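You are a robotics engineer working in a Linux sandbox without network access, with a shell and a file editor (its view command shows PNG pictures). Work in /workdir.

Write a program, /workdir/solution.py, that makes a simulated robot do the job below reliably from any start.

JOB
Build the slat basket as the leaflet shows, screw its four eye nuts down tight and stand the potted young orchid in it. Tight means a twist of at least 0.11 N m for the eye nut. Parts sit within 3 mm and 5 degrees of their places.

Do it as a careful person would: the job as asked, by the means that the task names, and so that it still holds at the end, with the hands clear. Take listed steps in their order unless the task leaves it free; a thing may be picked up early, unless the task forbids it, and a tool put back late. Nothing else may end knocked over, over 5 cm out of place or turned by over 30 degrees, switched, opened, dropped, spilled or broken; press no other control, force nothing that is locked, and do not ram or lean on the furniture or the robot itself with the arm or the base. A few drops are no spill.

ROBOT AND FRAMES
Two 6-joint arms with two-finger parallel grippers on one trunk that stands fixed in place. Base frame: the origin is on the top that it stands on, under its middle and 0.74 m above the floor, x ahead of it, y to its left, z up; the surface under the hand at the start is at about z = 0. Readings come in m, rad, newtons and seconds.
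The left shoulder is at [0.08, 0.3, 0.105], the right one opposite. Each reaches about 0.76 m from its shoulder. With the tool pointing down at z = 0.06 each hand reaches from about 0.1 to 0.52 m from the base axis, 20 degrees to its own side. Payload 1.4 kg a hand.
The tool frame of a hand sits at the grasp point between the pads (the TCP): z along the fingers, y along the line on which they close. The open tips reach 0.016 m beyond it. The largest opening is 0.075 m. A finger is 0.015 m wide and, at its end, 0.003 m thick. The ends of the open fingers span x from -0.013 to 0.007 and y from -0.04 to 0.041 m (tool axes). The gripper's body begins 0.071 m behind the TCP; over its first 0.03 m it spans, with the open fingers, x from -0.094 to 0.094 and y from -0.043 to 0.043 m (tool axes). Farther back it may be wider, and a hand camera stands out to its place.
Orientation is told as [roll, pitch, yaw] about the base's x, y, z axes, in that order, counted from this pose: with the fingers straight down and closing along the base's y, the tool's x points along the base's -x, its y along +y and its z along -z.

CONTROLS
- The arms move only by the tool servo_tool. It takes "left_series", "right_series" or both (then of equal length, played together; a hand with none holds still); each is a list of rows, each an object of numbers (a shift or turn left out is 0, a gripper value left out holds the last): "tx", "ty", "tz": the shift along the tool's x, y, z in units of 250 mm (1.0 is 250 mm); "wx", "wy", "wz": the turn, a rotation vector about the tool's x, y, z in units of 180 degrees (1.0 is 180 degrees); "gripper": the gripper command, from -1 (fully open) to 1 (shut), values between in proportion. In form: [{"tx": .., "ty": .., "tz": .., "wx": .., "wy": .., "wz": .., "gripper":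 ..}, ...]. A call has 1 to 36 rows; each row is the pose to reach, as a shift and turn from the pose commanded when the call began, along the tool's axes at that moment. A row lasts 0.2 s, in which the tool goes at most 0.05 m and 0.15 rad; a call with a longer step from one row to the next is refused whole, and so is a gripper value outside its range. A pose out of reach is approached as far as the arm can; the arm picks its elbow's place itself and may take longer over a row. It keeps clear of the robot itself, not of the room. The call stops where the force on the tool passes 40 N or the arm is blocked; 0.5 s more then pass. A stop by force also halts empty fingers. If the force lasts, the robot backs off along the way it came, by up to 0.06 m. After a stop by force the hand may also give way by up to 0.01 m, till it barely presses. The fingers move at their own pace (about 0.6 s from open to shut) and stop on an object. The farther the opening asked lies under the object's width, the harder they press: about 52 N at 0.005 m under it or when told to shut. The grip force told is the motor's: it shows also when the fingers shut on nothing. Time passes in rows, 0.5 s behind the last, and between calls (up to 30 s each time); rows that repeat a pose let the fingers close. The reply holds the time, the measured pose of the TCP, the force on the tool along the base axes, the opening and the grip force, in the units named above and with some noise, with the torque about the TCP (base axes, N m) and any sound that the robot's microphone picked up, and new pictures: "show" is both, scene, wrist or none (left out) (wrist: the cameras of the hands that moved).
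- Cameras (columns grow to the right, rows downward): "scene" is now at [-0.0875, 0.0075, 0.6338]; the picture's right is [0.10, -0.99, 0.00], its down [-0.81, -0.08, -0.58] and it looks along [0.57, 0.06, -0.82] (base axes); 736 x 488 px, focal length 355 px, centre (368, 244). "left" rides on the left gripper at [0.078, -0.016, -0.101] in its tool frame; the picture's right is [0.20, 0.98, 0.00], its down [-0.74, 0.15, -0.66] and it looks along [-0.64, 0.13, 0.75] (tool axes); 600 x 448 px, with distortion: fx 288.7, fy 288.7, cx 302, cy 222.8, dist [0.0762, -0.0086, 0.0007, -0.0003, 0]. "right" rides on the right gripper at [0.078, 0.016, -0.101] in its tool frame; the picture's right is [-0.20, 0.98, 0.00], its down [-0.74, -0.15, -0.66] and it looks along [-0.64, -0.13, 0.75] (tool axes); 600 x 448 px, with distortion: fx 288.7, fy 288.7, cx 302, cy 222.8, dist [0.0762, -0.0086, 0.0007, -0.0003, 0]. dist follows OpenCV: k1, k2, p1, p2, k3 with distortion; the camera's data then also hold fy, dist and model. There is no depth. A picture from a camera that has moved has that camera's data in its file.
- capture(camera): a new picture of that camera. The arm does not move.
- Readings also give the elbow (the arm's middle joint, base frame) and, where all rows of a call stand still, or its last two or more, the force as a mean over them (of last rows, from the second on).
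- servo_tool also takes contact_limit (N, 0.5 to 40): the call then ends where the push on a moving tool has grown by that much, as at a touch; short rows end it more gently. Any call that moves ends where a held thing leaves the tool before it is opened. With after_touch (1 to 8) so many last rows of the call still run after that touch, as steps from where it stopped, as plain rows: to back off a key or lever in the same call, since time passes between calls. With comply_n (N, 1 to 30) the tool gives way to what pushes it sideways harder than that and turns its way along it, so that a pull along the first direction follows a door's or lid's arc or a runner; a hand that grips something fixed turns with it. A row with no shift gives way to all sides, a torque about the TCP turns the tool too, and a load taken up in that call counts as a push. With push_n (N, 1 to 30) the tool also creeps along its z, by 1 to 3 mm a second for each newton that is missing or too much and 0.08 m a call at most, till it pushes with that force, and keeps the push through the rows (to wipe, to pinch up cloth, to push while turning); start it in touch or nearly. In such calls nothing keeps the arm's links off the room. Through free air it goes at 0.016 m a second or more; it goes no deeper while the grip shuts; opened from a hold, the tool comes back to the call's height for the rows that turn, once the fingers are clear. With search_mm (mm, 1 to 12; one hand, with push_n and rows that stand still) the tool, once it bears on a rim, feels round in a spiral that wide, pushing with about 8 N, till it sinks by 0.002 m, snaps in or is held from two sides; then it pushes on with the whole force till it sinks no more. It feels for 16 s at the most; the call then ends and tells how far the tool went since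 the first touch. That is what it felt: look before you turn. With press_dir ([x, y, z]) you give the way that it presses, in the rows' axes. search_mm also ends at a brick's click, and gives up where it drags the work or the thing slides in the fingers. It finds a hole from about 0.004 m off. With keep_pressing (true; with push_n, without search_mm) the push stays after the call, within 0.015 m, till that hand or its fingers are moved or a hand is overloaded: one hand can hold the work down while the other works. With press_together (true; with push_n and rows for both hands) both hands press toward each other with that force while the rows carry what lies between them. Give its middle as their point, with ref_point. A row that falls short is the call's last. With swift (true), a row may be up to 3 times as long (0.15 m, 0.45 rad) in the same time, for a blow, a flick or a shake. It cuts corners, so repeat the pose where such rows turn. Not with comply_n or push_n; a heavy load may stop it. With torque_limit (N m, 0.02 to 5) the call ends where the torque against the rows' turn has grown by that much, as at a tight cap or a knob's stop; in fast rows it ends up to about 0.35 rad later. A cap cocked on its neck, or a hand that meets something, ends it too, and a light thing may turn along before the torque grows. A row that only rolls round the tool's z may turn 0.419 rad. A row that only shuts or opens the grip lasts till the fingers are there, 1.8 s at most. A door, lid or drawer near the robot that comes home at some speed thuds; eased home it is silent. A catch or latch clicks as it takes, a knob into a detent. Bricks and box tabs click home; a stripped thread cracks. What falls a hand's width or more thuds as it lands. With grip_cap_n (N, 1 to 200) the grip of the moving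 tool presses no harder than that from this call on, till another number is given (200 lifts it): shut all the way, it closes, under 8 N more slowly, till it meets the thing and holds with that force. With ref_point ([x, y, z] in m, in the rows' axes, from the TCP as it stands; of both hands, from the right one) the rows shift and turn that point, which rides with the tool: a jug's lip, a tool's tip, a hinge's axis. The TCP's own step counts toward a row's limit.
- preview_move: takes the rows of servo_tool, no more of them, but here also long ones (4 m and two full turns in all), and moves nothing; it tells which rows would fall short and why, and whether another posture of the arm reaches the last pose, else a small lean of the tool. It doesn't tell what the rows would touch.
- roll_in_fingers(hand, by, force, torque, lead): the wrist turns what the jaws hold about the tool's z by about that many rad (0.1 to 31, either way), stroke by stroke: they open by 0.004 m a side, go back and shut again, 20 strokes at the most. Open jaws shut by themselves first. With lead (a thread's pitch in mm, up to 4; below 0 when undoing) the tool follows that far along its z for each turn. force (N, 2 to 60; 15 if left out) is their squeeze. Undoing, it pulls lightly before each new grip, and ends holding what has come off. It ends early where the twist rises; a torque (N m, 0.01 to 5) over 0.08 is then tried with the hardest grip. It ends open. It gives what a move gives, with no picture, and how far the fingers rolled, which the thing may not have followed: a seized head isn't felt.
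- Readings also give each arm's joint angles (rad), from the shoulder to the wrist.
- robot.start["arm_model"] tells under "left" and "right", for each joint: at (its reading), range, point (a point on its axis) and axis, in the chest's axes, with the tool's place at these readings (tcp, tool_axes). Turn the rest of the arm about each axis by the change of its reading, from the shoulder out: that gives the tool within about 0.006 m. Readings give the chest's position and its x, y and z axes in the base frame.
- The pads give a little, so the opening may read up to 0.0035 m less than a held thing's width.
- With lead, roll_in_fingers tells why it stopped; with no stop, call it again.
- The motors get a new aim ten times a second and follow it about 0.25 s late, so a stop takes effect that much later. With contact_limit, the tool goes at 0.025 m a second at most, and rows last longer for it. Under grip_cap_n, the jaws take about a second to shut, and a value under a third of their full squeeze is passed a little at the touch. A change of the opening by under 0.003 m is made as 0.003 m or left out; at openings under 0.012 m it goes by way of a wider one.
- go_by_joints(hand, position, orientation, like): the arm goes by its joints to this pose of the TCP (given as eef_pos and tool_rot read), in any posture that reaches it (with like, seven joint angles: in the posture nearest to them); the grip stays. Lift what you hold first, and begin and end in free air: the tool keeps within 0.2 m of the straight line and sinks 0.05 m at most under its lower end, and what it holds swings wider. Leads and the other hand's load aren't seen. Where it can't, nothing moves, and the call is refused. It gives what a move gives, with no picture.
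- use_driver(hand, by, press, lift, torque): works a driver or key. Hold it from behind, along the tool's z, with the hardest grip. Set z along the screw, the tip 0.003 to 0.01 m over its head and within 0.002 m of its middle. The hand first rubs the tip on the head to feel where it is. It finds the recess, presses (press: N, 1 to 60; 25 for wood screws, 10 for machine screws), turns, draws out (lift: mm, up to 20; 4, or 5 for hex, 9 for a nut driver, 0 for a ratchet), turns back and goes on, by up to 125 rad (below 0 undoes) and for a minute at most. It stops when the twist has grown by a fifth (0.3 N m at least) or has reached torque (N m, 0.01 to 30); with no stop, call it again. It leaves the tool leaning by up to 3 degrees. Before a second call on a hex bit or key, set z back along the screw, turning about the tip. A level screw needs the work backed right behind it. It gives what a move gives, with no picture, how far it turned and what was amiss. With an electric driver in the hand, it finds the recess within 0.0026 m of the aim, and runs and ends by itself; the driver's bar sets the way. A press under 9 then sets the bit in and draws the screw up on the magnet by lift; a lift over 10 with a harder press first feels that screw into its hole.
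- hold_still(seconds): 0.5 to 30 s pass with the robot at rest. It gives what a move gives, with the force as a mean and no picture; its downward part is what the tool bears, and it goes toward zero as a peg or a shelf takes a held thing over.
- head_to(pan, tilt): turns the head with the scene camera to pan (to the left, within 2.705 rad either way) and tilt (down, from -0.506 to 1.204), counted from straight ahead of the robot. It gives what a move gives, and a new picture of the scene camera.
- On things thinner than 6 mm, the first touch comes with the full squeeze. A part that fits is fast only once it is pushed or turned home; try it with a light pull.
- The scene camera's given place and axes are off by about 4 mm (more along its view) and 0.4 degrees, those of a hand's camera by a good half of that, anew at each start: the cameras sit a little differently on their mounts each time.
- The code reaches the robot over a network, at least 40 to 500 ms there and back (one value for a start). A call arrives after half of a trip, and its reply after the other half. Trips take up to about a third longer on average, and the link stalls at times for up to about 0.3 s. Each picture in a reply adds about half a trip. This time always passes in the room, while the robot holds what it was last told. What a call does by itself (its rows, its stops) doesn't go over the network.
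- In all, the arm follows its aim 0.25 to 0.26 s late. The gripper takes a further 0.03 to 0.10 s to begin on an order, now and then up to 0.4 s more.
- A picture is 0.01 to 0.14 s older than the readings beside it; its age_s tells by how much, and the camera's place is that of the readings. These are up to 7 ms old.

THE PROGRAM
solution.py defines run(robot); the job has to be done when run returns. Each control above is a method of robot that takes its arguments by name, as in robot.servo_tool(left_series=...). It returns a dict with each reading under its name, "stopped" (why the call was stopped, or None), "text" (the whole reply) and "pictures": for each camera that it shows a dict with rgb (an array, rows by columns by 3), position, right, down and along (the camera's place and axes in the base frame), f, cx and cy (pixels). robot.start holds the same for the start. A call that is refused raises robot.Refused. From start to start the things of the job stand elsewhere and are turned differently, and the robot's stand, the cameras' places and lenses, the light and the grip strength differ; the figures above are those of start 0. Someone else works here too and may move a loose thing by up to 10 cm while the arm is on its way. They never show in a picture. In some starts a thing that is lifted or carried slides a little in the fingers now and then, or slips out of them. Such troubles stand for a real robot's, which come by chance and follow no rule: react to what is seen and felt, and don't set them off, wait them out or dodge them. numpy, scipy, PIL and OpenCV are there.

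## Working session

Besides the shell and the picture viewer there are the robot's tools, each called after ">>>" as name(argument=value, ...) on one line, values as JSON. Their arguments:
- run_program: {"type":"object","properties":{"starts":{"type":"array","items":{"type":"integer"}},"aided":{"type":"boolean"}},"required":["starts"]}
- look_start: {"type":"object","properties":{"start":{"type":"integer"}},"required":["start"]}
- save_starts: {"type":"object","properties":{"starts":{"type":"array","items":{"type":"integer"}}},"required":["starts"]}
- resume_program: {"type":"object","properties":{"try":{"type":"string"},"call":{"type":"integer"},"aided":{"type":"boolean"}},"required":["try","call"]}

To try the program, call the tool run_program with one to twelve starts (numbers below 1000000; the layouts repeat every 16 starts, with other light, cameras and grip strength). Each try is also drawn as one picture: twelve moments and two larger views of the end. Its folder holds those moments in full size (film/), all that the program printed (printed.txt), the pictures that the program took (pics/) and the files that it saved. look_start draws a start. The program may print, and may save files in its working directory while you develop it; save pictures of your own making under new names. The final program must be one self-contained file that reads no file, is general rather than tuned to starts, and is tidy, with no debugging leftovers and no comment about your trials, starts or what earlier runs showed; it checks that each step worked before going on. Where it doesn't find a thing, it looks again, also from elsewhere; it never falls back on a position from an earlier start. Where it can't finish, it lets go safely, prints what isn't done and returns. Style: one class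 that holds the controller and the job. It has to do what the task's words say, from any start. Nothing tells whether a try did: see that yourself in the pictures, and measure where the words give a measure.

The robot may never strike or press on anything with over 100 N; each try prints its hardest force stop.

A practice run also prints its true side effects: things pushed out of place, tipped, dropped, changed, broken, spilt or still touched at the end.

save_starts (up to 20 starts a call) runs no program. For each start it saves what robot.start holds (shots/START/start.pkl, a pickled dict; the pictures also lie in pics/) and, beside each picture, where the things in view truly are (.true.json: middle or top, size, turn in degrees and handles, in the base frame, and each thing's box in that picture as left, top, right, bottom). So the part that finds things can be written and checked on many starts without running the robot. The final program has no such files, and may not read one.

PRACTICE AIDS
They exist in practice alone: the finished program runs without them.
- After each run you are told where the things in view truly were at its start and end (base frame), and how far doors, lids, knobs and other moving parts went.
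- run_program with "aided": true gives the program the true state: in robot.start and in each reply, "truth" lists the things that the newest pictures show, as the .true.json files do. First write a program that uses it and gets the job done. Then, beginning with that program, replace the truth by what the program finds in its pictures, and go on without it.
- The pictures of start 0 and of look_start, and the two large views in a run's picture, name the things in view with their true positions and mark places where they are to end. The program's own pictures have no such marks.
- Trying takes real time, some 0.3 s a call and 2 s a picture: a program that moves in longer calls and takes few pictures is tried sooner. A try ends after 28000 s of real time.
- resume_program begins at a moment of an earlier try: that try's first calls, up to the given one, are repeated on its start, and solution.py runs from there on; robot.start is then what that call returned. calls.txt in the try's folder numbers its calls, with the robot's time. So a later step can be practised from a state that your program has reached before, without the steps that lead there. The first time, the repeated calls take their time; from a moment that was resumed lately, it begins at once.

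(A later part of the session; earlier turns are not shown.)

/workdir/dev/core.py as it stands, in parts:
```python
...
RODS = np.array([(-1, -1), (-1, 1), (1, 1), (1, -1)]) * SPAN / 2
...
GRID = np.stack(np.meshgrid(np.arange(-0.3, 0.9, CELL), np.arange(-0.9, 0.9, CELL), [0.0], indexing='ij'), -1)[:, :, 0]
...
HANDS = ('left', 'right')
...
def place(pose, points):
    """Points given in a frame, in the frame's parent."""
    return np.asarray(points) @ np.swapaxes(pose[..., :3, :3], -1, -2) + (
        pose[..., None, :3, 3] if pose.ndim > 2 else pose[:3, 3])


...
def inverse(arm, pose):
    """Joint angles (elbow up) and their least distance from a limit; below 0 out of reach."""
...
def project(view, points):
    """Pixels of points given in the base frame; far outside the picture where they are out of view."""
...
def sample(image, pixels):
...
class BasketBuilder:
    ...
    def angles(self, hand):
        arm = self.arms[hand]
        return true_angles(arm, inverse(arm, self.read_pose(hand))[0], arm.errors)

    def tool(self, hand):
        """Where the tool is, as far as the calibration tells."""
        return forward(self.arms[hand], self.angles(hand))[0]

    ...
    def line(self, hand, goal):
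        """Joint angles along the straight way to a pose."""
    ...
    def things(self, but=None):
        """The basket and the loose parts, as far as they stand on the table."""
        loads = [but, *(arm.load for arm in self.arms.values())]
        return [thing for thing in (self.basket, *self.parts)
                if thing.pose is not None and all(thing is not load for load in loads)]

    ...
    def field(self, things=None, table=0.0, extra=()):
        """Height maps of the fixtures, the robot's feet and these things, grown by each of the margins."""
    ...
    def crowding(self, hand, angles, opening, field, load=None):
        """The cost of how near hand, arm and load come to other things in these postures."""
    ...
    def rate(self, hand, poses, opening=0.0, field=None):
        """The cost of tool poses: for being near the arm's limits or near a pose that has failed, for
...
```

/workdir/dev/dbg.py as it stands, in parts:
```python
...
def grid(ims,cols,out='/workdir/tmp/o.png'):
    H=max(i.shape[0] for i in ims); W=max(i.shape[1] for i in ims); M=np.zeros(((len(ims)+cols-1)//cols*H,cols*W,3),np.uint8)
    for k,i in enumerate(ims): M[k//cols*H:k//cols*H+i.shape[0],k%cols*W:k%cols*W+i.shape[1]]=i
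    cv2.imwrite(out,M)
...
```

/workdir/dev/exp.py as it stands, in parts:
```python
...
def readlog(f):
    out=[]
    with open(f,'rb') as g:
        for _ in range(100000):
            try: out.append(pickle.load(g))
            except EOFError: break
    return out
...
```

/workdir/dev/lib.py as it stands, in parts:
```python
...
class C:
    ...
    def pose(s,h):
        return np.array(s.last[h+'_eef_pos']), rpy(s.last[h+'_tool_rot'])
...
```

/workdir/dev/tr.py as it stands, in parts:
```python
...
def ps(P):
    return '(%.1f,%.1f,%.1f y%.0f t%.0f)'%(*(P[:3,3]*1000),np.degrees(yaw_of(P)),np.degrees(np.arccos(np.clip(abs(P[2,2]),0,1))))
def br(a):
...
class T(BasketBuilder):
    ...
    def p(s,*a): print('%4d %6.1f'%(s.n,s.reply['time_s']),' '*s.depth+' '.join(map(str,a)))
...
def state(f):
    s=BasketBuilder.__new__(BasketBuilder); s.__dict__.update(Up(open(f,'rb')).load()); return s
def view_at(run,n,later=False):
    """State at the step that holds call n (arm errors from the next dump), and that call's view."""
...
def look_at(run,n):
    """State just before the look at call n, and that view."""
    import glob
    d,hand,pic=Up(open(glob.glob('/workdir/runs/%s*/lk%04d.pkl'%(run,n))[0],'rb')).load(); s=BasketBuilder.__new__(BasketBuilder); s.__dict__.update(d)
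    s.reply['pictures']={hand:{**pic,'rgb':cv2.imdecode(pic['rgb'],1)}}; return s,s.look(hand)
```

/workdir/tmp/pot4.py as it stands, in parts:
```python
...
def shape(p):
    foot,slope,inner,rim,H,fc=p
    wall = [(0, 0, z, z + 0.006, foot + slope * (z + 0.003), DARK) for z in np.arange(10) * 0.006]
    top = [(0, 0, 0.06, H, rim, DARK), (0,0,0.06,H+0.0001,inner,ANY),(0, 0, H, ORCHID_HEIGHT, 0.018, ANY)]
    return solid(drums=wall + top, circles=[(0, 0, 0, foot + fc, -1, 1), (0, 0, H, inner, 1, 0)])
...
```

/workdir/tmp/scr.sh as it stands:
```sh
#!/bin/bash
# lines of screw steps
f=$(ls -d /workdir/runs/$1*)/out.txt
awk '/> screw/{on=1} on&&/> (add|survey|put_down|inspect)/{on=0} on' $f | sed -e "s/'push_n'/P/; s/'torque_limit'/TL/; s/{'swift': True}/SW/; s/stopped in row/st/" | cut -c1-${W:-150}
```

```bash
cd /workdir; cat tmp/bench.txt; W=125 tmp/scr.sh 034_start31 | awk '{$2="";print}' | sed -n 1,175p | grep -v "Tz -\?0.0[0-4]* w 0.037" | cut -c1-112
```

```text
198  > screw right 0.0000
199  . R 4 SW (156.8,-6.4,127.9 y1 t0) F [-1.0, -1.1, 9.1] Tz -0.02 w 0.005
200  . R 4 SW (157.4,-6.7,126.9 y1 t0) F [-2.9, 0.0, 15.9] Tz 0.02 w 0.005
201  . R 4 SW (157.6,-6.7,126.4 y1 t0) F [-3.9, 0.1, 22.3] Tz 0.0 w 0.005
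202  . R 16 {'swift': True, TL: 0.13} (146.6,-8.3,124.8 y-179 t1) F [4.9, -1.7, 23.6] Tz 0.0 w 0.005
203  . R 11 SW (156.5,-3.9,128.7 y0 t1) F [0.2, -1.5, -0.2] Tz 0.02 w 0.038
204  . R 4 SW (156.8,-5.5,126.0 y0 t1) F [-3.2, -0.8, 23.6] Tz 0.0 w 0.005
205  . R 16 {'swift': True, TL: 0.13} (146.6,-7.5,124.8 y-179 t1) F [4.7, 0.3, 23.9] Tz 0.02 w 0.005
206  . R 11 SW (156.6,-4.0,128.3 y0 t0) F [-0.7, 1.7, -0.2] Tz 0.0 w 0.038
207  . R 4 SW (156.8,-5.9,124.5 y0 t0) F [-4.0, -1.2, 23.7] Tz 0.0 w 0.005
208  . R 16 {'swift': True, TL: 0.13} (146.3,-6.8,123.9 y-179 t1) F [2.9, -0.5, 24.1] Tz 0.02 w 0.005
209  . R 11 SW (156.1,-4.2,127.6 y0 t1) F [-1.4, -0.4, -0.5] Tz 0.01 w 0.038
210  . R 4 SW (156.7,-5.6,123.5 y0 t1) F [-3.2, 0.2, 23.3] Tz -0.01 w 0.005
211  . R 16 {'swift': True, TL: 0.13} (146.7,-6.3,123.7 y-180 t2) F [2.8, -0.5, 24.6] Tz -0.03 w 0.005
212  . R 11 SW (156.4,-5.0,128.6 y0 t0) F [0.5, 1.8, 0.3] Tz -0.03 w 0.038
213  . R 4 SW (156.6,-6.9,122.1 y0 t1) F [-3.4, -0.8, 24.0] Tz -0.02 w 0.005
214  . R 16 {'swift': True, TL: 0.13} (145.1,-7.2,123.7 y-179 t2) F [1.0, -0.7, 25.3] Tz 0.02 w 0.005
215  . R 11 SW (155.7,-4.6,128.5 y0 t0) F [0.7, 1.3, 1.2] Tz -0.02 w 0.038
216  . R 4 SW (156.0,-6.0,122.3 y0 t0) F [-4.9, -1.1, 24.7] Tz -0.01 w 0.005
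217  . R 16 {'swift': True, TL: 0.13} (145.6,-6.2,123.3 y-179 t2) F [1.2, -0.1, 25.2] Tz -0.01 w 0.005
218  . R 11 SW (156.7,-4.5,128.0 y0 t0) F [0.2, 1.1, 0.6] Tz -0.02 w 0.038
219  . R 4 SW (156.8,-5.8,121.7 y0 t0) F [-4.8, -1.5, 26.6] Tz -0.01 w 0.005
220  . R 16 {'swift': True, TL: 0.13} (145.9,-6.2,123.5 y-179 t3) F [0.6, -1.1, 24.0] Tz -0.01 w 0.005
221  . R 11 SW (157.0,-4.5,128.0 y0 t0) F [0.6, -1.1, -1.1] Tz -0.05 w 0.038
222  . R 4 SW (156.6,-5.6,122.0 y0 t1) F [-3.0, -0.8, 24.7] Tz -0.04 w 0.0046
223  . R 16 {'swift': True, TL: 0.13} (145.5,-6.3,123.1 y-179 t3) F [0.4, -0.5, 25.3] Tz 0.04 w 0.005
224  . R 11 SW (156.3,-3.9,127.8 y0 t0) F [-0.7, 2.0, 0.7] Tz -0.01 w 0.038
225  . R 4 SW (156.4,-5.5,120.8 y0 t0) F [-4.7, -1.7, 25.7] Tz 0.0 w 0.005
226  . R 16 {'swift': True, TL: 0.13} (145.6,-5.5,122.9 y-179 t3) F [1.5, -1.7, 24.7] Tz 0.04 w 0.005
227  . R 11 SW (155.3,-4.3,128.8 y0 t0) F [1.4, 1.4, 0.5] Tz -0.05 w 0.038
228  . R 4 SW (155.4,-6.6,121.7 y0 t1) F [-4.1, -1.5, 26.3] Tz 0.0 w 0.0046
229  . R 16 {'swift': True, TL: 0.13} (145.7,-6.3,123.1 y-179 t3) F [0.2, -0.7, 25.0] Tz 0.0 w 0.005
230  . R 11 SW (156.4,-4.0,128.6 y0 t1) F [-0.9, -0.5, -1.1] Tz -0.04 w 0.038
231  . R 4 SW (156.6,-6.0,121.7 y0 t0) F [-3.8, -0.8, 27.8] Tz -0.01 w 0.0046
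232  . R 16 {'swift': True, TL: 0.13} (144.7,-6.2,123.1 y-179 t3) F [0.1, -0.3, 26.4] Tz 0.0 w 0.0046
234  . R 4 SW (156.1,-5.6,121.5 y0 t1) F [-3.1, -2.3, 25.9] Tz 0.0 w 0.0046
235  . R 16 {'swift': True, TL: 0.13} (145.3,-5.4,123.9 y-179 t3) F [-0.8, -1.2, 24.2] Tz 0.05 w 0.0046
237  . R 4 SW (155.6,-5.7,121.6 y-0 t0) F [-5.3, -1.6, 26.4] Tz -0.02 w 0.0046
238  . R 16 {'swift': True, TL: 0.13} (156.4,-6.3,127.4 y-13 t1) F [-1.5, 1.6, 14.7] Tz -0.05 w 0.0046 ['st 5 (r
239  . R 4 SW (156.5,-6.4,127.2 y-13 t2) F [-1.8, -0.4, 16.3] Tz -0.03 w 0.0046 ['st 4 (right hand): the force o
240  . R 4 SW (156.5,-7.4,121.3 y-13 t1) F [-7.1, 0.2, 29.8] Tz 0.01 w 0.0046
241  . R 6 SW (156.5,-7.8,121.6 y-18 t1) F [-6.5, 0.0, 25.2] Tz 0.13 w 0.0046
242  . R 6 SW (155.9,-8.1,121.3 y-25 t1) F [-5.3, -0.7, 26.4] Tz 0.11 w 0.0046
243  . R 6 SW (155.5,-8.5,121.3 y-31 t1) F [-4.3, -0.1, 26.3] Tz 0.2 w 0.0046
244  . R 6 SW (155.7,-9.2,121.5 y-37 t1) F [-4.9, 1.6, 28.8] Tz 0.22 w 0.0046
245  . R 2 SW (156.2,-11.5,124.2 y-38 t1) F [-0.9, -1.0, 0.2] Tz 0.08 w 0.0376
307  > screw right 0.0000
308  . R 4 SW (248.6,-38.4,125.6 y-17 t0) F [0.1, 1.4, 10.7] Tz 0.0 w 0.005
309  . R 4 SW (249.1,-38.7,125.0 y-17 t1) F [-2.2, -0.3, 15.5] Tz -0.01 w 0.005
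310  . R 4 SW (248.9,-38.7,124.7 y-17 t1) F [-1.3, -0.1, 20.6] Tz 0.01 w 0.005
311  . R 16 {'swift': True, TL: 0.13} (245.0,-39.6,123.6 y163 t1) F [2.9, 0.4, 21.4] Tz 0.04 w 0.005
312  . R 11 SW (246.6,-36.5,126.3 y-17 t1) F [0.3, -2.1, -0.4] Tz 0.01 w 0.038
313  . R 4 SW (246.7,-37.1,124.3 y-17 t1) F [-2.6, 0.1, 22.0] Tz 0.0 w 0.005
314  . R 4 SW (246.3,-37.3,123.6 y-17 t1) F [-2.4, -0.9, 23.7] Tz 0.0 w 0.005
315  . R 16 {'swift': True, TL: 0.13} (247.4,-39.7,121.7 y163 t1) F [3.4, -1.9, 25.4] Tz 0.03 w 0.005
316  . R 11 SW (247.8,-36.0,126.5 y-17 t1) F [-0.6, 0.3, 0.7] Tz -0.01 w 0.038
317  . R 4 SW (246.7,-37.1,123.0 y-17 t1) F [-2.2, -0.7, 23.9] Tz -0.02 w 0.005
318  . R 16 {'swift': True, TL: 0.13} (247.3,-39.1,120.1 y163 t1) F [3.8, -0.8, 25.8] Tz 0.01 w 0.005
319  . R 11 SW (247.7,-36.4,127.4 y-17 t1) F [1.1, 1.1, 0.0] Tz -0.04 w 0.038
320  . R 4 SW (246.5,-36.9,122.8 y-17 t2) F [-1.9, -1.6, 22.8] Tz -0.02 w 0.005
321  . R 16 {'swift': True, TL: 0.13} (247.7,-38.4,120.5 y163 t1) F [3.5, -1.9, 26.9] Tz -0.02 w 0.005
322  . R 11 SW (246.4,-36.4,126.8 y-17 t1) F [-0.7, -0.2, -1.0] Tz -0.02 w 0.038
323  . R 4 SW (245.6,-36.8,122.2 y-17 t2) F [-2.0, -1.5, 24.1] Tz 0.04 w 0.005
324  . R 16 {'swift': True, TL: 0.13} (248.3,-38.4,120.6 y163 t1) F [2.9, -1.5, 27.7] Tz 0.02 w 0.005
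325  . R 11 SW (246.9,-36.6,126.0 y-17 t1) F [-0.1, -0.8, -0.7] Tz -0.01 w 0.038
326  . R 4 SW (244.9,-37.5,121.7 y-17 t2) F [-2.0, -2.4, 23.2] Tz 0.02 w 0.005
327  . R 16 {'swift': True, TL: 0.13} (246.4,-39.0,120.7 y163 t1) F [3.5, -1.4, 25.8] Tz 0.01 w 0.005
328  . R 11 SW (247.5,-36.1,127.1 y-17 t1) F [0.5, 1.8, 0.3] Tz -0.01 w 0.038
329  . R 4 SW (245.5,-37.1,121.8 y-17 t3) F [-1.0, -1.3, 23.1] Tz -0.03 w 0.005
330  . R 16 {'swift': True, TL: 0.13} (245.3,-38.3,119.4 y163 t1) F [2.1, -2.0, 24.4] Tz 0.03 w 0.005
331  . R 11 SW (247.5,-35.5,126.3 y-17 t1) F [1.3, 2.2, 0.1] Tz -0.01 w 0.038
332  . R 4 SW (245.7,-36.7,121.2 y-17 t3) F [-1.9, -1.0, 23.9] Tz -0.02 w 0.005
333  . R 16 {'swift': True, TL: 0.13} (246.3,-37.3,119.4 y163 t1) F [4.0, -2.9, 26.4] Tz 0.03 w 0.005
334  . R 11 SW (247.8,-36.2,125.9 y-17 t1) F [0.7, 0.6, 0.0] Tz -0.01 w 0.038
335  . R 4 SW (245.7,-37.1,121.0 y-17 t2) F [-1.2, -0.7, 24.5] Tz -0.01 w 0.0046
336  . R 16 {'swift': True, TL: 0.13} (246.7,-37.4,119.4 y163 t1) F [3.6, -3.2, 26.3] Tz 0.03 w 0.005
337  . R 11 SW (247.3,-35.7,127.0 y-17 t1) F [0.6, 1.3, -0.1] Tz -0.01 w 0.038
338  . R 4 SW (245.1,-36.6,121.1 y-17 t3) F [-0.9, -1.9, 23.3] Tz 0.0 w 0.0046
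339  . R 16 {'swift': True, TL: 0.13} (247.3,-37.9,118.4 y163 t1) F [3.6, -2.5, 25.9] Tz 0.03 w 0.005
340  . R 11 SW (246.7,-35.7,125.6 y-17 t1) F [-0.5, -0.6, 0.1] Tz -0.01 w 0.038
341  . R 4 SW (244.5,-36.4,120.6 y-17 t2) F [-0.9, -2.7, 24.1] Tz 0.04 w 0.005
342  . R 16 {'swift': True, TL: 0.13} (247.1,-37.9,118.1 y163 t1) F [4.4, -1.2, 26.3] Tz 0.04 w 0.005
343  . R 11 SW (247.3,-35.3,126.3 y-17 t1) F [0.8, 0.8, 0.9] Tz -0.01 w 0.038
344  . R 4 SW (244.8,-36.9,120.7 y-17 t3) F [-1.8, -1.0, 23.7] Tz -0.01 w 0.0046
345  . R 16 {'swift': True, TL: 0.13} (246.8,-38.2,118.3 y164 t1) F [2.4, -4.6, 24.6] Tz 0.04 w 0.005
346  . R 11 SW (247.8,-35.9,127.1 y-17 t1) F [-0.3, 2.0, 0.4] Tz -0.03 w 0.038
347  . R 4 SW (245.1,-37.4,119.4 y-17 t3) F [-1.9, -1.4, 24.6] Tz -0.02 w 0.0046
348  . R 16 {'swift': True, TL: 0.13} (247.7,-37.5,125.5 y-41 t4) F [-2.3, 2.1, 12.5] Tz -0.11 w 0.0046 ['st 5 (
349  . R 4 SW (246.5,-38.2,119.1 y-41 t4) F [-2.3, 0.6, 29.3] Tz -0.02 w 0.0046
350  . R 4 SW (246.5,-38.2,119.1 y-41 t4) F [-2.4, -0.1, 28.4] Tz -0.02 w 0.0046
351  . R 6 SW (246.7,-38.6,119.3 y-45 t4) F [-2.5, 1.2, 28.6] Tz 0.19 w 0.0046
352  . R 6 SW (247.3,-38.2,119.1 y-51 t3) F [-1.3, 1.1, 29.2] Tz 0.23 w 0.0046
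402  > screw left 0.0000
403  . L 4 SW (187.0,106.6,125.0 y-142 t1) F [1.9, 1.0, 16.0] Tz 0.0 w 0.005
404  . L 4 SW (187.4,106.8,123.8 y-142 t1) F [1.5, 0.9, 20.4] Tz 0.02 w 0.005
405  . L 4 SW (187.2,106.4,122.7 y-142 t1) F [2.5, 3.2, 21.9] Tz 0.0 w 0.005
406  . L 16 {'swift': True, TL: 0.13} (188.6,107.7,122.2 y39 t1) F [-2.7, -0.9, 23.8] Tz 0.02 w 0.005
407  . L 11 SW (189.7,105.3,125.3 y-141 t0) F [0.3, 0.3, 0.9] Tz 0.0 w 0.038
408  . L 4 SW (187.7,106.4,122.4 y-141 t1) F [1.4, 3.4, 23.2] Tz 0.0 w 0.005
409  . L 16 {'swift': True, TL: 0.13} (188.6,107.6,120.8 y39 t1) F [-3.2, -2.6, 25.3] Tz 0.0 w 0.005
410  . L 11 SW (188.8,106.0,125.9 y-141 t0) F [1.0, 0.1, 1.1] Tz -0.06 w 0.038
411  . L 4 SW (187.8,107.1,121.2 y-142 t1) F [0.8, 2.9, 24.5] Tz -0.01 w 0.005
412  . L 16 {'swift': True, TL: 0.13} (188.3,106.7,121.3 y39 t1) F [-2.4, -2.0, 25.9] Tz 0.04 w 0.005
413  . L 11 SW (189.0,104.9,125.7 y-142 t0) F [0.9, -0.1, 0.5] Tz -0.02 w 0.038
414  . L 4 SW (187.2,106.8,120.8 y-142 t1) F [2.8, 2.5, 25.4] Tz 0.04 w 0.005
415  . L 16 {'swift': True, TL: 0.13} (188.7,106.9,120.9 y39 t1) F [-3.3, -2.3, 27.5] Tz 0.02 w 0.005
416  . L 11 SW (188.0,106.4,125.5 y-141 t0) F [0.2, -0.1, 1.1] Tz -0.04 w 0.038
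417  . L 4 SW (187.4,106.8,120.9 y-142 t1) F [0.9, 3.0, 24.2] Tz 0.02 w 0.005
418  . L 16 {'swift': True, TL: 0.13} (189.0,106.7,121.1 y39 t2) F [-3.2, -3.1, 24.9] Tz 0.03 w 0.005
419  . L 11 SW (189.3,105.7,125.7 y-141 t0) F [1.1, 0.0, 0.1] Tz -0.01 w 0.038
420  . L 4 SW (188.3,106.8,121.2 y-141 t2) F [1.3, 2.4, 23.4] Tz 0.02 w 0.005
421  . L 16 {'swift': True, TL: 0.13} (188.5,106.4,120.6 y39 t3) F [-3.6, -0.6, 24.7] Tz 0.03 w 0.005
422  . L 11 SW (188.4,105.3,125.0 y-142 t0) F [1.0, -0.2, 0.1] Tz 0.0 w 0.038
423  . L 4 SW (187.3,106.9,119.4 y-142 t2) F [2.8, 3.7, 27.5] Tz 0.03 w 0.005
424  . L 16 {'swift': True, TL: 0.13} (189.4,105.9,121.5 y39 t3) F [-3.4, -0.3, 24.4] Tz 0.03 w 0.005
425  . L 11 SW (188.2,105.3,124.9 y-141 t0) F [0.3, -1.0, 0.1] Tz -0.02 w 0.038
426  . L 4 SW (186.8,107.0,119.7 y-142 t2) F [1.2, 2.7, 24.9] Tz 0.0 w 0.005
427  . L 16 {'swift': True, TL: 0.13} (189.8,106.7,120.9 y39 t3) F [-2.8, 1.1, 24.9] Tz 0.01 w 0.005
428  . L 11 SW (188.7,105.8,125.5 y-142 t0) F [0.2, 0.3, 0.3] Tz -0.01 w 0.038
429  . L 4 SW (187.9,107.1,119.9 y-142 t2) F [0.4, 3.8, 26.5] Tz -0.04 w 0.005
430  . L 16 {'swift': True, TL: 0.13} (189.1,106.5,120.7 y39 t3) F [-2.9, 0.6, 24.6] Tz 0.04 w 0.005
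431  . L 11 SW (188.8,105.7,125.4 y-141 t0) F [-0.3, -0.4, 1.4] Tz -0.01 w 0.038
432  . L 4 SW (187.5,107.2,120.0 y-142 t2) F [1.9, 2.7, 27.7] Tz 0.03 w 0.0046
433  . L 16 {'swift': True, TL: 0.13} (189.7,107.3,120.8 y39 t3) F [-2.7, -0.8, 26.0] Tz 0.03 w 0.005
434  . L 11 SW (189.2,105.6,125.7 y-141 t0) F [0.5, 0.3, -0.8] Tz -0.01 w 0.038
435  . L 4 SW (187.9,107.4,120.8 y-142 t2) F [0.9, 3.1, 24.1] Tz -0.05 w 0.0046
436  . L 16 {'swift': True, TL: 0.13} (191.3,109.1,120.8 y39 t4) F [-1.5, 0.7, 25.7] Tz -0.03 w 0.005
437  . L 11 SW (189.1,105.5,124.6 y-142 t0) F [1.2, -1.1, 1.0] Tz -0.03 w 0.038
438  . L 4 SW (187.9,107.6,119.6 y-142 t2) F [1.0, 2.7, 24.8] Tz 0.01 w 0.005
439  . L 16 {'swift': True, TL: 0.13} (191.6,108.8,120.8 y39 t4) F [-3.0, -0.7, 24.7] Tz 0.05 w 0.005
440  . L 11 SW (188.4,105.7,125.3 y-142 t0) F [-0.1, -0.2, 0.8] Tz -0.01 w 0.038
441  . L 4 SW (187.4,107.5,119.7 y-142 t3) F [0.7, 2.4, 28.1] Tz -0.01 w 0.0046
442  . L 16 {'swift': True, TL: 0.13} (187.0,107.0,124.1 y-162 t3) F [2.3, 0.0, 14.9] Tz -0.05 w 0.0046 ['st 5 (
443  . L 4 SW (186.6,108.3,119.4 y-162 t3) F [5.1, 2.8, 37.3] Tz -0.05 w 0.0046
444  . L 4 SW (186.9,108.1,119.9 y-162 t3) F [0.7, 3.2, 26.2] Tz -0.02 w 0.0046
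445  . L 6 SW (186.9,108.3,119.8 y-166 t4) F [0.7, 2.5, 26.4] Tz 0.12 w 0.0046
446  . L 6 SW (187.3,108.2,120.0 y-172 t4) F [2.3, 1.9, 25.4] Tz 0.17 w 0.005
447  . L 6 SW (187.4,108.2,120.2 y-178 t4) F [2.2, 2.2, 26.5] Tz 0.26 w 0.005
448  . L 2 SW (186.0,108.3,122.5 y-180 t1) F [-0.4, 1.3, -0.7] Tz 0.02 w 0.038
```

```bash
cd /workdir/dev; cat ../tmp/bench.txt; cat > ../tmp/d31.py <<'E'
import sys; sys.path.insert(0,'/workdir/dev')
from tr import *
import glob
S=sorted(glob.glob('/workdir/runs/034_start31/st*.pkl'))
for f in (S[1],S[-1]):
    s=state(f); nut=[p for p in s.parts if p.form.kind=='nut' and p.pose[1,3]>0.1][0]; print(f,br(nut),br(s.basket))
    fld=s.field(s.things(but=nut))
    for h in HANDS:
        tools=nut.pose@nut.form.grips; a,m=inverse(s.arms[h],tools)
        print(h,'margin',m.round(2)); print(' rate',s.rate(h,tools).round(1)); print(' crowd',s.crowding(h,a,0.045,fld).round(0))
    print(s.arms['left'].limits.round(2).T)
s,v=look_at('034_start31',356); nut=[p for p in s.parts if p.pose[1,3]<0][-1]
ims=[cv2.imread('/workdir/runs/034_start31/'+n) for n in ('v0356_nut.jpg','v0363_nut.jpg','v0450_parts.jpg','v0253_parts.jpg')]
grid([cv2.resize(i,None,fx=.8,fy=.8) for i in ims],2)
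E
python3 ../tmp/d31.py
```

```text
/workdir/runs/034_start31/st0003.pkl nut~(106.4,158.1,10.1 y-160 t77) floor(375.3,6.7,0.0 y89 t0)
left margin [-0.09 -0.28  0.44  0.44  0.43  0.53  0.54  0.54  0.38  0.38  0.39  0.24  0.25  0.26 -0.91 -0.26 -0.46 -1.02 -0.73 -0.84 -1.05 -0.86 -0.93 -1.06 -0.93 -0.98]
 rate [inf inf 0.2 0.2 0.2 2.7 2.7 2.6 5.1 5.  4.9 7.2 7.2 7.  inf inf inf inf inf inf inf inf inf inf inf inf]
 crowd [35. 35. 35. 22. 35. 35. 35. 35. 35. 35. 35. 35. 35. 35. 35. 35. 35. 35. 35. 35. 35. 35. 35. 35. 35. 23.]
right margin [-1.   -1.   -0.57 -0.5  -0.63 -0.61 -0.56 -0.66 -0.67 -1.   -0.71 -1.   -1.   -1.   -1.   -1.   -1.   -1.   -1.   -1.    0.55  0.66  0.41  0.99  1.09  0.86]
 rate [inf inf inf inf inf inf inf inf inf inf inf inf inf inf inf inf inf inf inf inf 0.1 0.1 0.2 0.1 0.1 0.1]
 crowd [35. 35. 35. 22. 35. 35. 35. 35. 35. 35. 35. 35. 35. 35. 35. 35. 35. 35. 35. 35. 35. 35. 35. 35. 35. 23.]
[[-3.02 -1.54  0.03 -1.54 -1.54 -2.06]
 [ 2.58  2.06  3.05  1.54  1.54  2.06]]
/workdir/runs/034_start31/st0456.pkl nut~(106.4,158.1,10.1 y-160 t77) floor(220.6,42.4,0.0 y68 t0)
left margin [-0.07 -0.43  0.46  0.46  0.45  0.54  0.53  0.55  0.38  0.38  0.4   0.25  0.25  0.27 -0.69 -0.14 -0.58 -0.97 -0.69 -0.88 -1.03 -0.84 -0.94 -1.06 -0.94 -0.98]
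 rate [inf inf 0.2 0.2 0.2 2.8 2.8 2.6 5.1 5.2 4.9 7.2 7.3 6.9 inf inf inf inf inf inf inf inf inf inf inf inf]
 crowd [35. 35. 35. 35. 35. 35. 35. 35. 35. 35. 35. 35. 35. 35. 35. 35. 35. 35. 35. 35. 35. 35. 35. 35. 35. 35.]
right margin [-1.   -1.   -0.58 -0.51 -0.64 -0.61 -0.56 -0.66 -0.67 -1.   -0.71 -1.   -1.   -1.   -1.   -1.   -1.   -1.   -1.   -1.    0.51  0.63  0.37  0.95  1.06  0.83]
 rate [inf inf inf inf inf inf inf inf inf inf inf inf inf inf inf inf inf inf inf inf 0.2 0.1 0.2 0.1 0.1 0.1]
 crowd [35. 35. 35. 35. 35. 35. 35. 35. 35. 35. 35. 35. 35. 35. 35. 35. 35. 35. 35. 35. 35. 35. 35. 35. 35. 35.]
[[-3.01 -1.53  0.04 -1.51 -1.55 -2.02]
 [ 2.59  2.06  3.06  1.56  1.52  2.1 ]]
```

View /workdir/tmp/o.png

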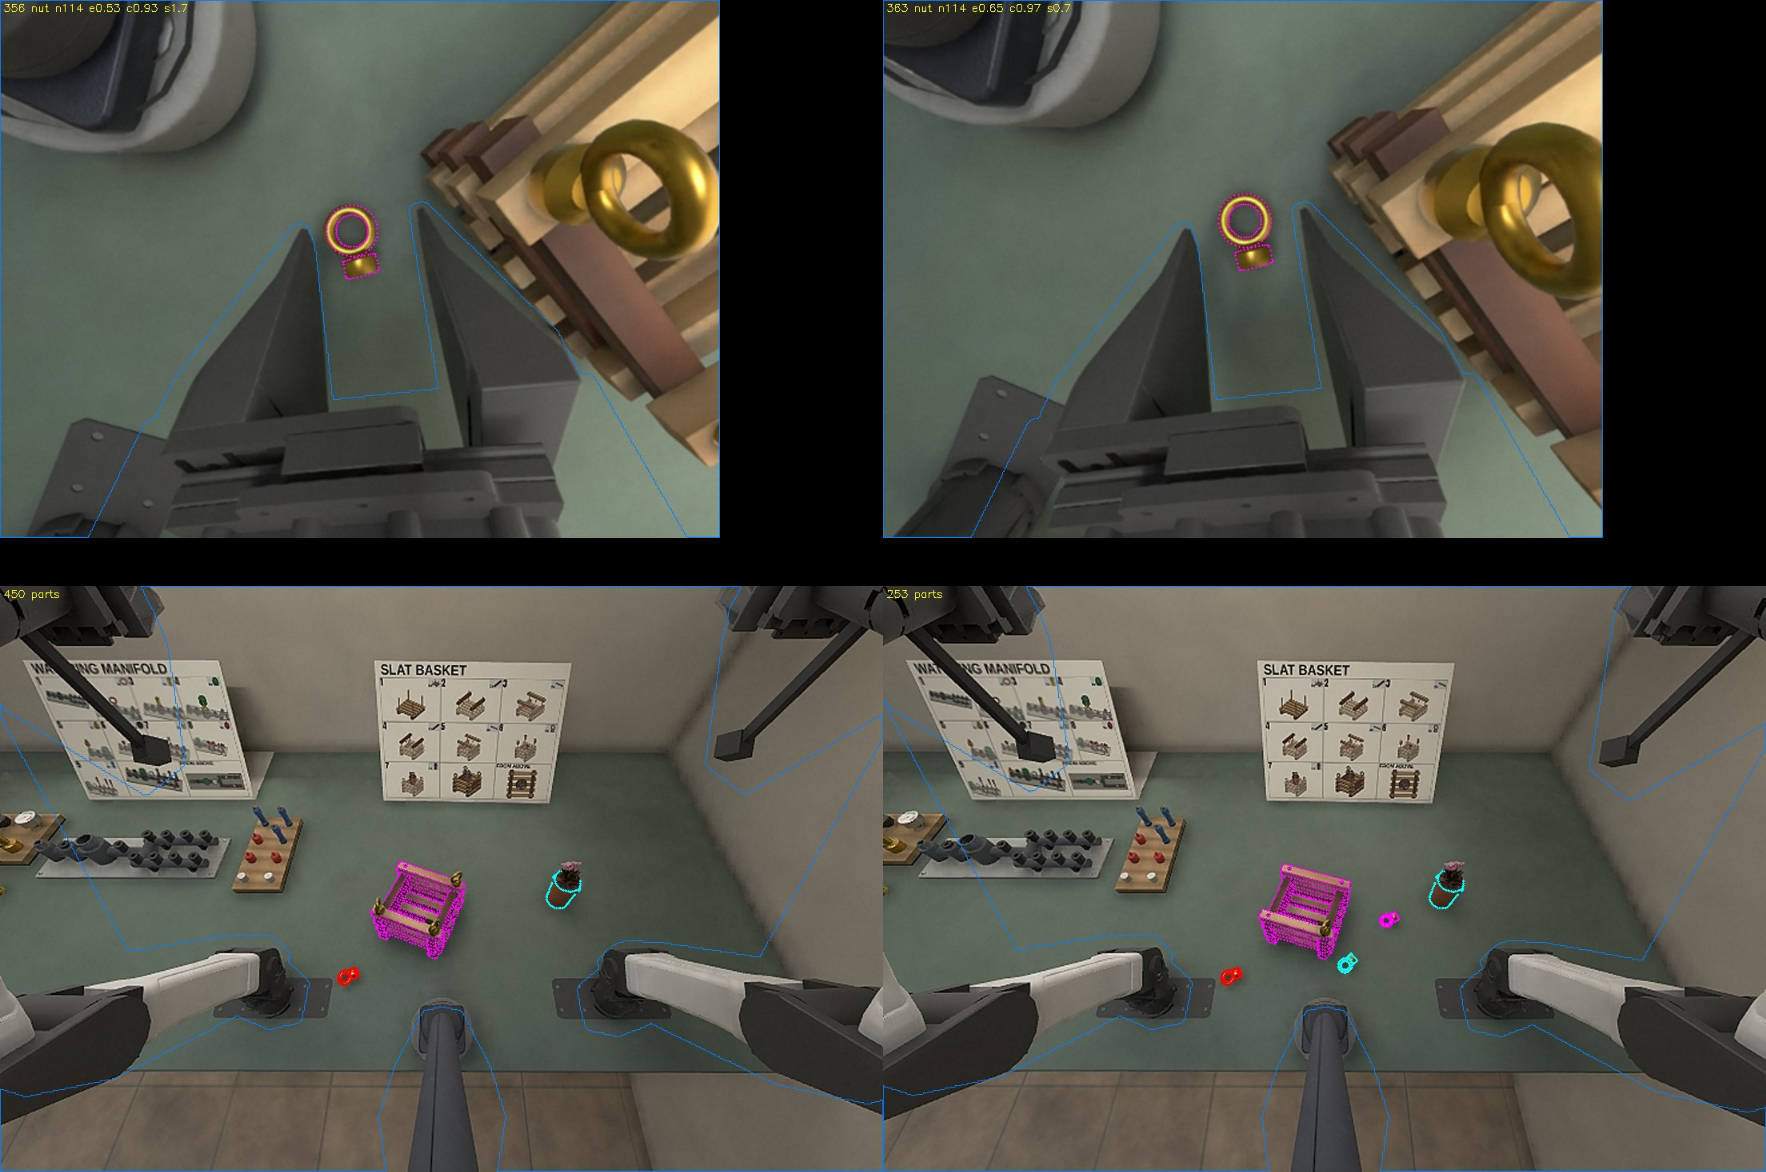

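```bash
cd /workdir/dev; W=200 ../tmp/lg 034_start31 356 366 all | grep -v -e '> ' -e '< '; cat > ../tmp/d31b.py <<'E'
import sys; sys.path.insert(0,'/workdir/dev')
from tr import *
s,v=look_at('034_start31',356); L={e[0]:e[3] for e in readlog('/workdir/runs/034_start31/log.pkl')}
for n in (356,357,358,359,360):
    s.reply=L[n]; T_=s.tool('right'); fl=[t for t in L[n].get('truth') or [] if 'floor' in t['name']]
    print(n,ps(T_),fl and (fl[0]['centre'],fl[0]['yaw']))
    for r in s.basket.nuts: print('   nut top in tool',(1000*place(inv(T_)@s.basket.pose,[[*RODS[r],0.126],[*RODS[r],0.09]])).round())
    a=s.angles('right')[None]; s.fixtures=np.zeros(GRID.shape[:2],np.float32); print('  crowd',s.crowding('right',a,0.045,s.field([s.basket])))
ims=[]
for run in ('034_start31','034_start29'):
    s,v=view_at(run,3)
    X=np.stack(np.meshgrid(np.arange(0.2,-0.1,-0.0005),np.arange(0.5,-0.5,-0.0005),[0.003],indexing='ij'),-1)[:,:,0]
    im=sample(v.rgb,project(v,X))[:,:,::-1].astype(np.uint8).copy()
    for x in np.arange(-0.1,0.2,0.05): cv2.line(im,(0,round((0.2-x)*2000)),(2000,round((0.2-x)*2000)),(255,255,0),1)
    for y in np.arange(-0.5,0.5,0.05): cv2.line(im,(round((0.5-y)*2000),0),(round((0.5-y)*2000),600),(255,255,0),1)
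    ims.append(im); print(s.arms['left'].base,s.arms['right'].base)
grid(ims,1)
E
python3 ../tmp/d31b.py; cat ../tmp/bench.txt
```

```text
 356  896.6   . R 22  (121.9,-38.6,50.8 y130 t22) F [0.5, 0.0, 0.5] Tz -0.01 w 0.0446 
 356  896.6   sight nut n114 e0.53 c0.93 s1.7(133.9,-57.3,8.5 y-140 t77) moved [-1.7 -2.7 -1.6] TRUE d(3.3,-2.7) z6.0 yaw44 tilt103
 357  899.4    . R 3  (120.5,-41.9,30.4 y130 t22) F [0.1, -0.1, 1.1] Tz 0.02 w 0.0446 
 358  900.4    . R 1  (119.7,-42.6,29.3 y130 t21) F [0.2, -0.6, -1.6] Tz 0.04 w 0.0446 
 359  902.2     . R 7 {'contact_limit': 3} (118.8,-42.9,21.1 y131 t21) F [1.1, -0.3, 0.5] Tz 0.01 w 0.0446 ["stopped in row 6 (right hand): the force on the tool changed by as much as was asked; the c
 360  903.3     . R 4 {'contact_limit': 3} (119.3,-43.0,21.1 y130 t21) F [-0.8, 0.6, -0.2] Tz 0.06 w 0.0446 ["stopped in row 2 (right hand): the force on the tool changed by as much as was asked; the 
 360  903.3    !! Setback the fingers met something at the nut
 361  908.7   . R 23  (306.8,-303.1,494.1 y178 t85) F [0.3, -1.4, 1.1] Tz 0.04 w 0.0446 
 362  909.9  parts ['orchid(267.0,-244.2,0.0 y-0 t0)1.84', 'nut~(106.4,158.1,10.1 y-160 t77)1.94', 'nut~(133.9,-57.3,8.5 y-140 t77)1.92'] missing [0, 0, 0, 0]
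 363  918.2   . R 23  (123.1,-43.0,45.3 y130 t19) F [0.1, 0.1, 0.7] Tz -0.03 w 0.0446 
 363  918.2   sight nut n114 e0.65 c0.97 s0.7(133.8,-57.3,8.1 y-135 t77) moved [-0.  -0.  -0.4] TRUE d(2.3,-3.6) z6.0 yaw44 tilt103
 364  921.1    . R 3  (121.0,-42.4,28.7 y134 t20) F [-1.2, 1.2, 0.2] Tz -0.05 w 0.0446 
 365  922.0    . R 1  (119.8,-42.9,28.9 y135 t20) F [-0.5, 0.0, 0.4] Tz -0.02 w 0.0446 
 366  924.1     . R 7 {'contact_limit': 3} (118.1,-42.9,18.1 y135 t20) F [0.0, -0.6, 0.3] Tz 0.03 w 0.0446 ["stopped in row 7 (right hand): the force on the tool changed by as much as was asked; the c
356 (121.9,-38.6,50.8 y130 t22) ([0.215, 0.041, 0.049], -111.0)
   nut top in tool [[ 35.  57. -60.]
 [ 23.  52. -26.]]
   nut top in tool [[-48. 115. -83.]
 [-61. 110. -49.]]
  crowd [35.]
357 (120.5,-41.9,30.4 y130 t22) ([0.215, 0.041, 0.049], -111.0)
   nut top in tool [[ 44.  63. -78.]
 [ 31.  58. -44.]]
   nut top in tool [[ -39.  121. -100.]
 [ -52.  116.  -67.]]
  crowd [5.]
358 (119.7,-42.6,29.3 y130 t21) ([0.215, 0.041, 0.049], -111.0)
   nut top in tool [[ 43.  64. -79.]
 [ 31.  59. -46.]]
   nut top in tool [[ -41.  121. -101.]
 [ -53.  117.  -68.]]
  crowd [5.]
359 (118.8,-42.9,21.1 y131 t21) ([0.215, 0.041, 0.049], -111.0)
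   nut top in tool [[ 45.  65. -87.]
 [ 33.  61. -53.]]
   nut top in tool [[ -38.  123. -109.]
 [ -51.  118.  -76.]]
  crowd [5.]
360 (119.3,-43.0,21.1 y130 t21) ([0.215, 0.041, 0.049], -111.0)
   nut top in tool [[ 46.  65. -87.]
 [ 34.  60. -53.]]
   nut top in tool [[ -38.  122. -110.]
 [ -50.  118.  -76.]]
  crowd [5.]
[0.06 0.3  0.  ] [ 0.06 -0.3   0.  ]
[0.06   0.3001 0.    ] [ 0.06   -0.2999  0.    ]
```

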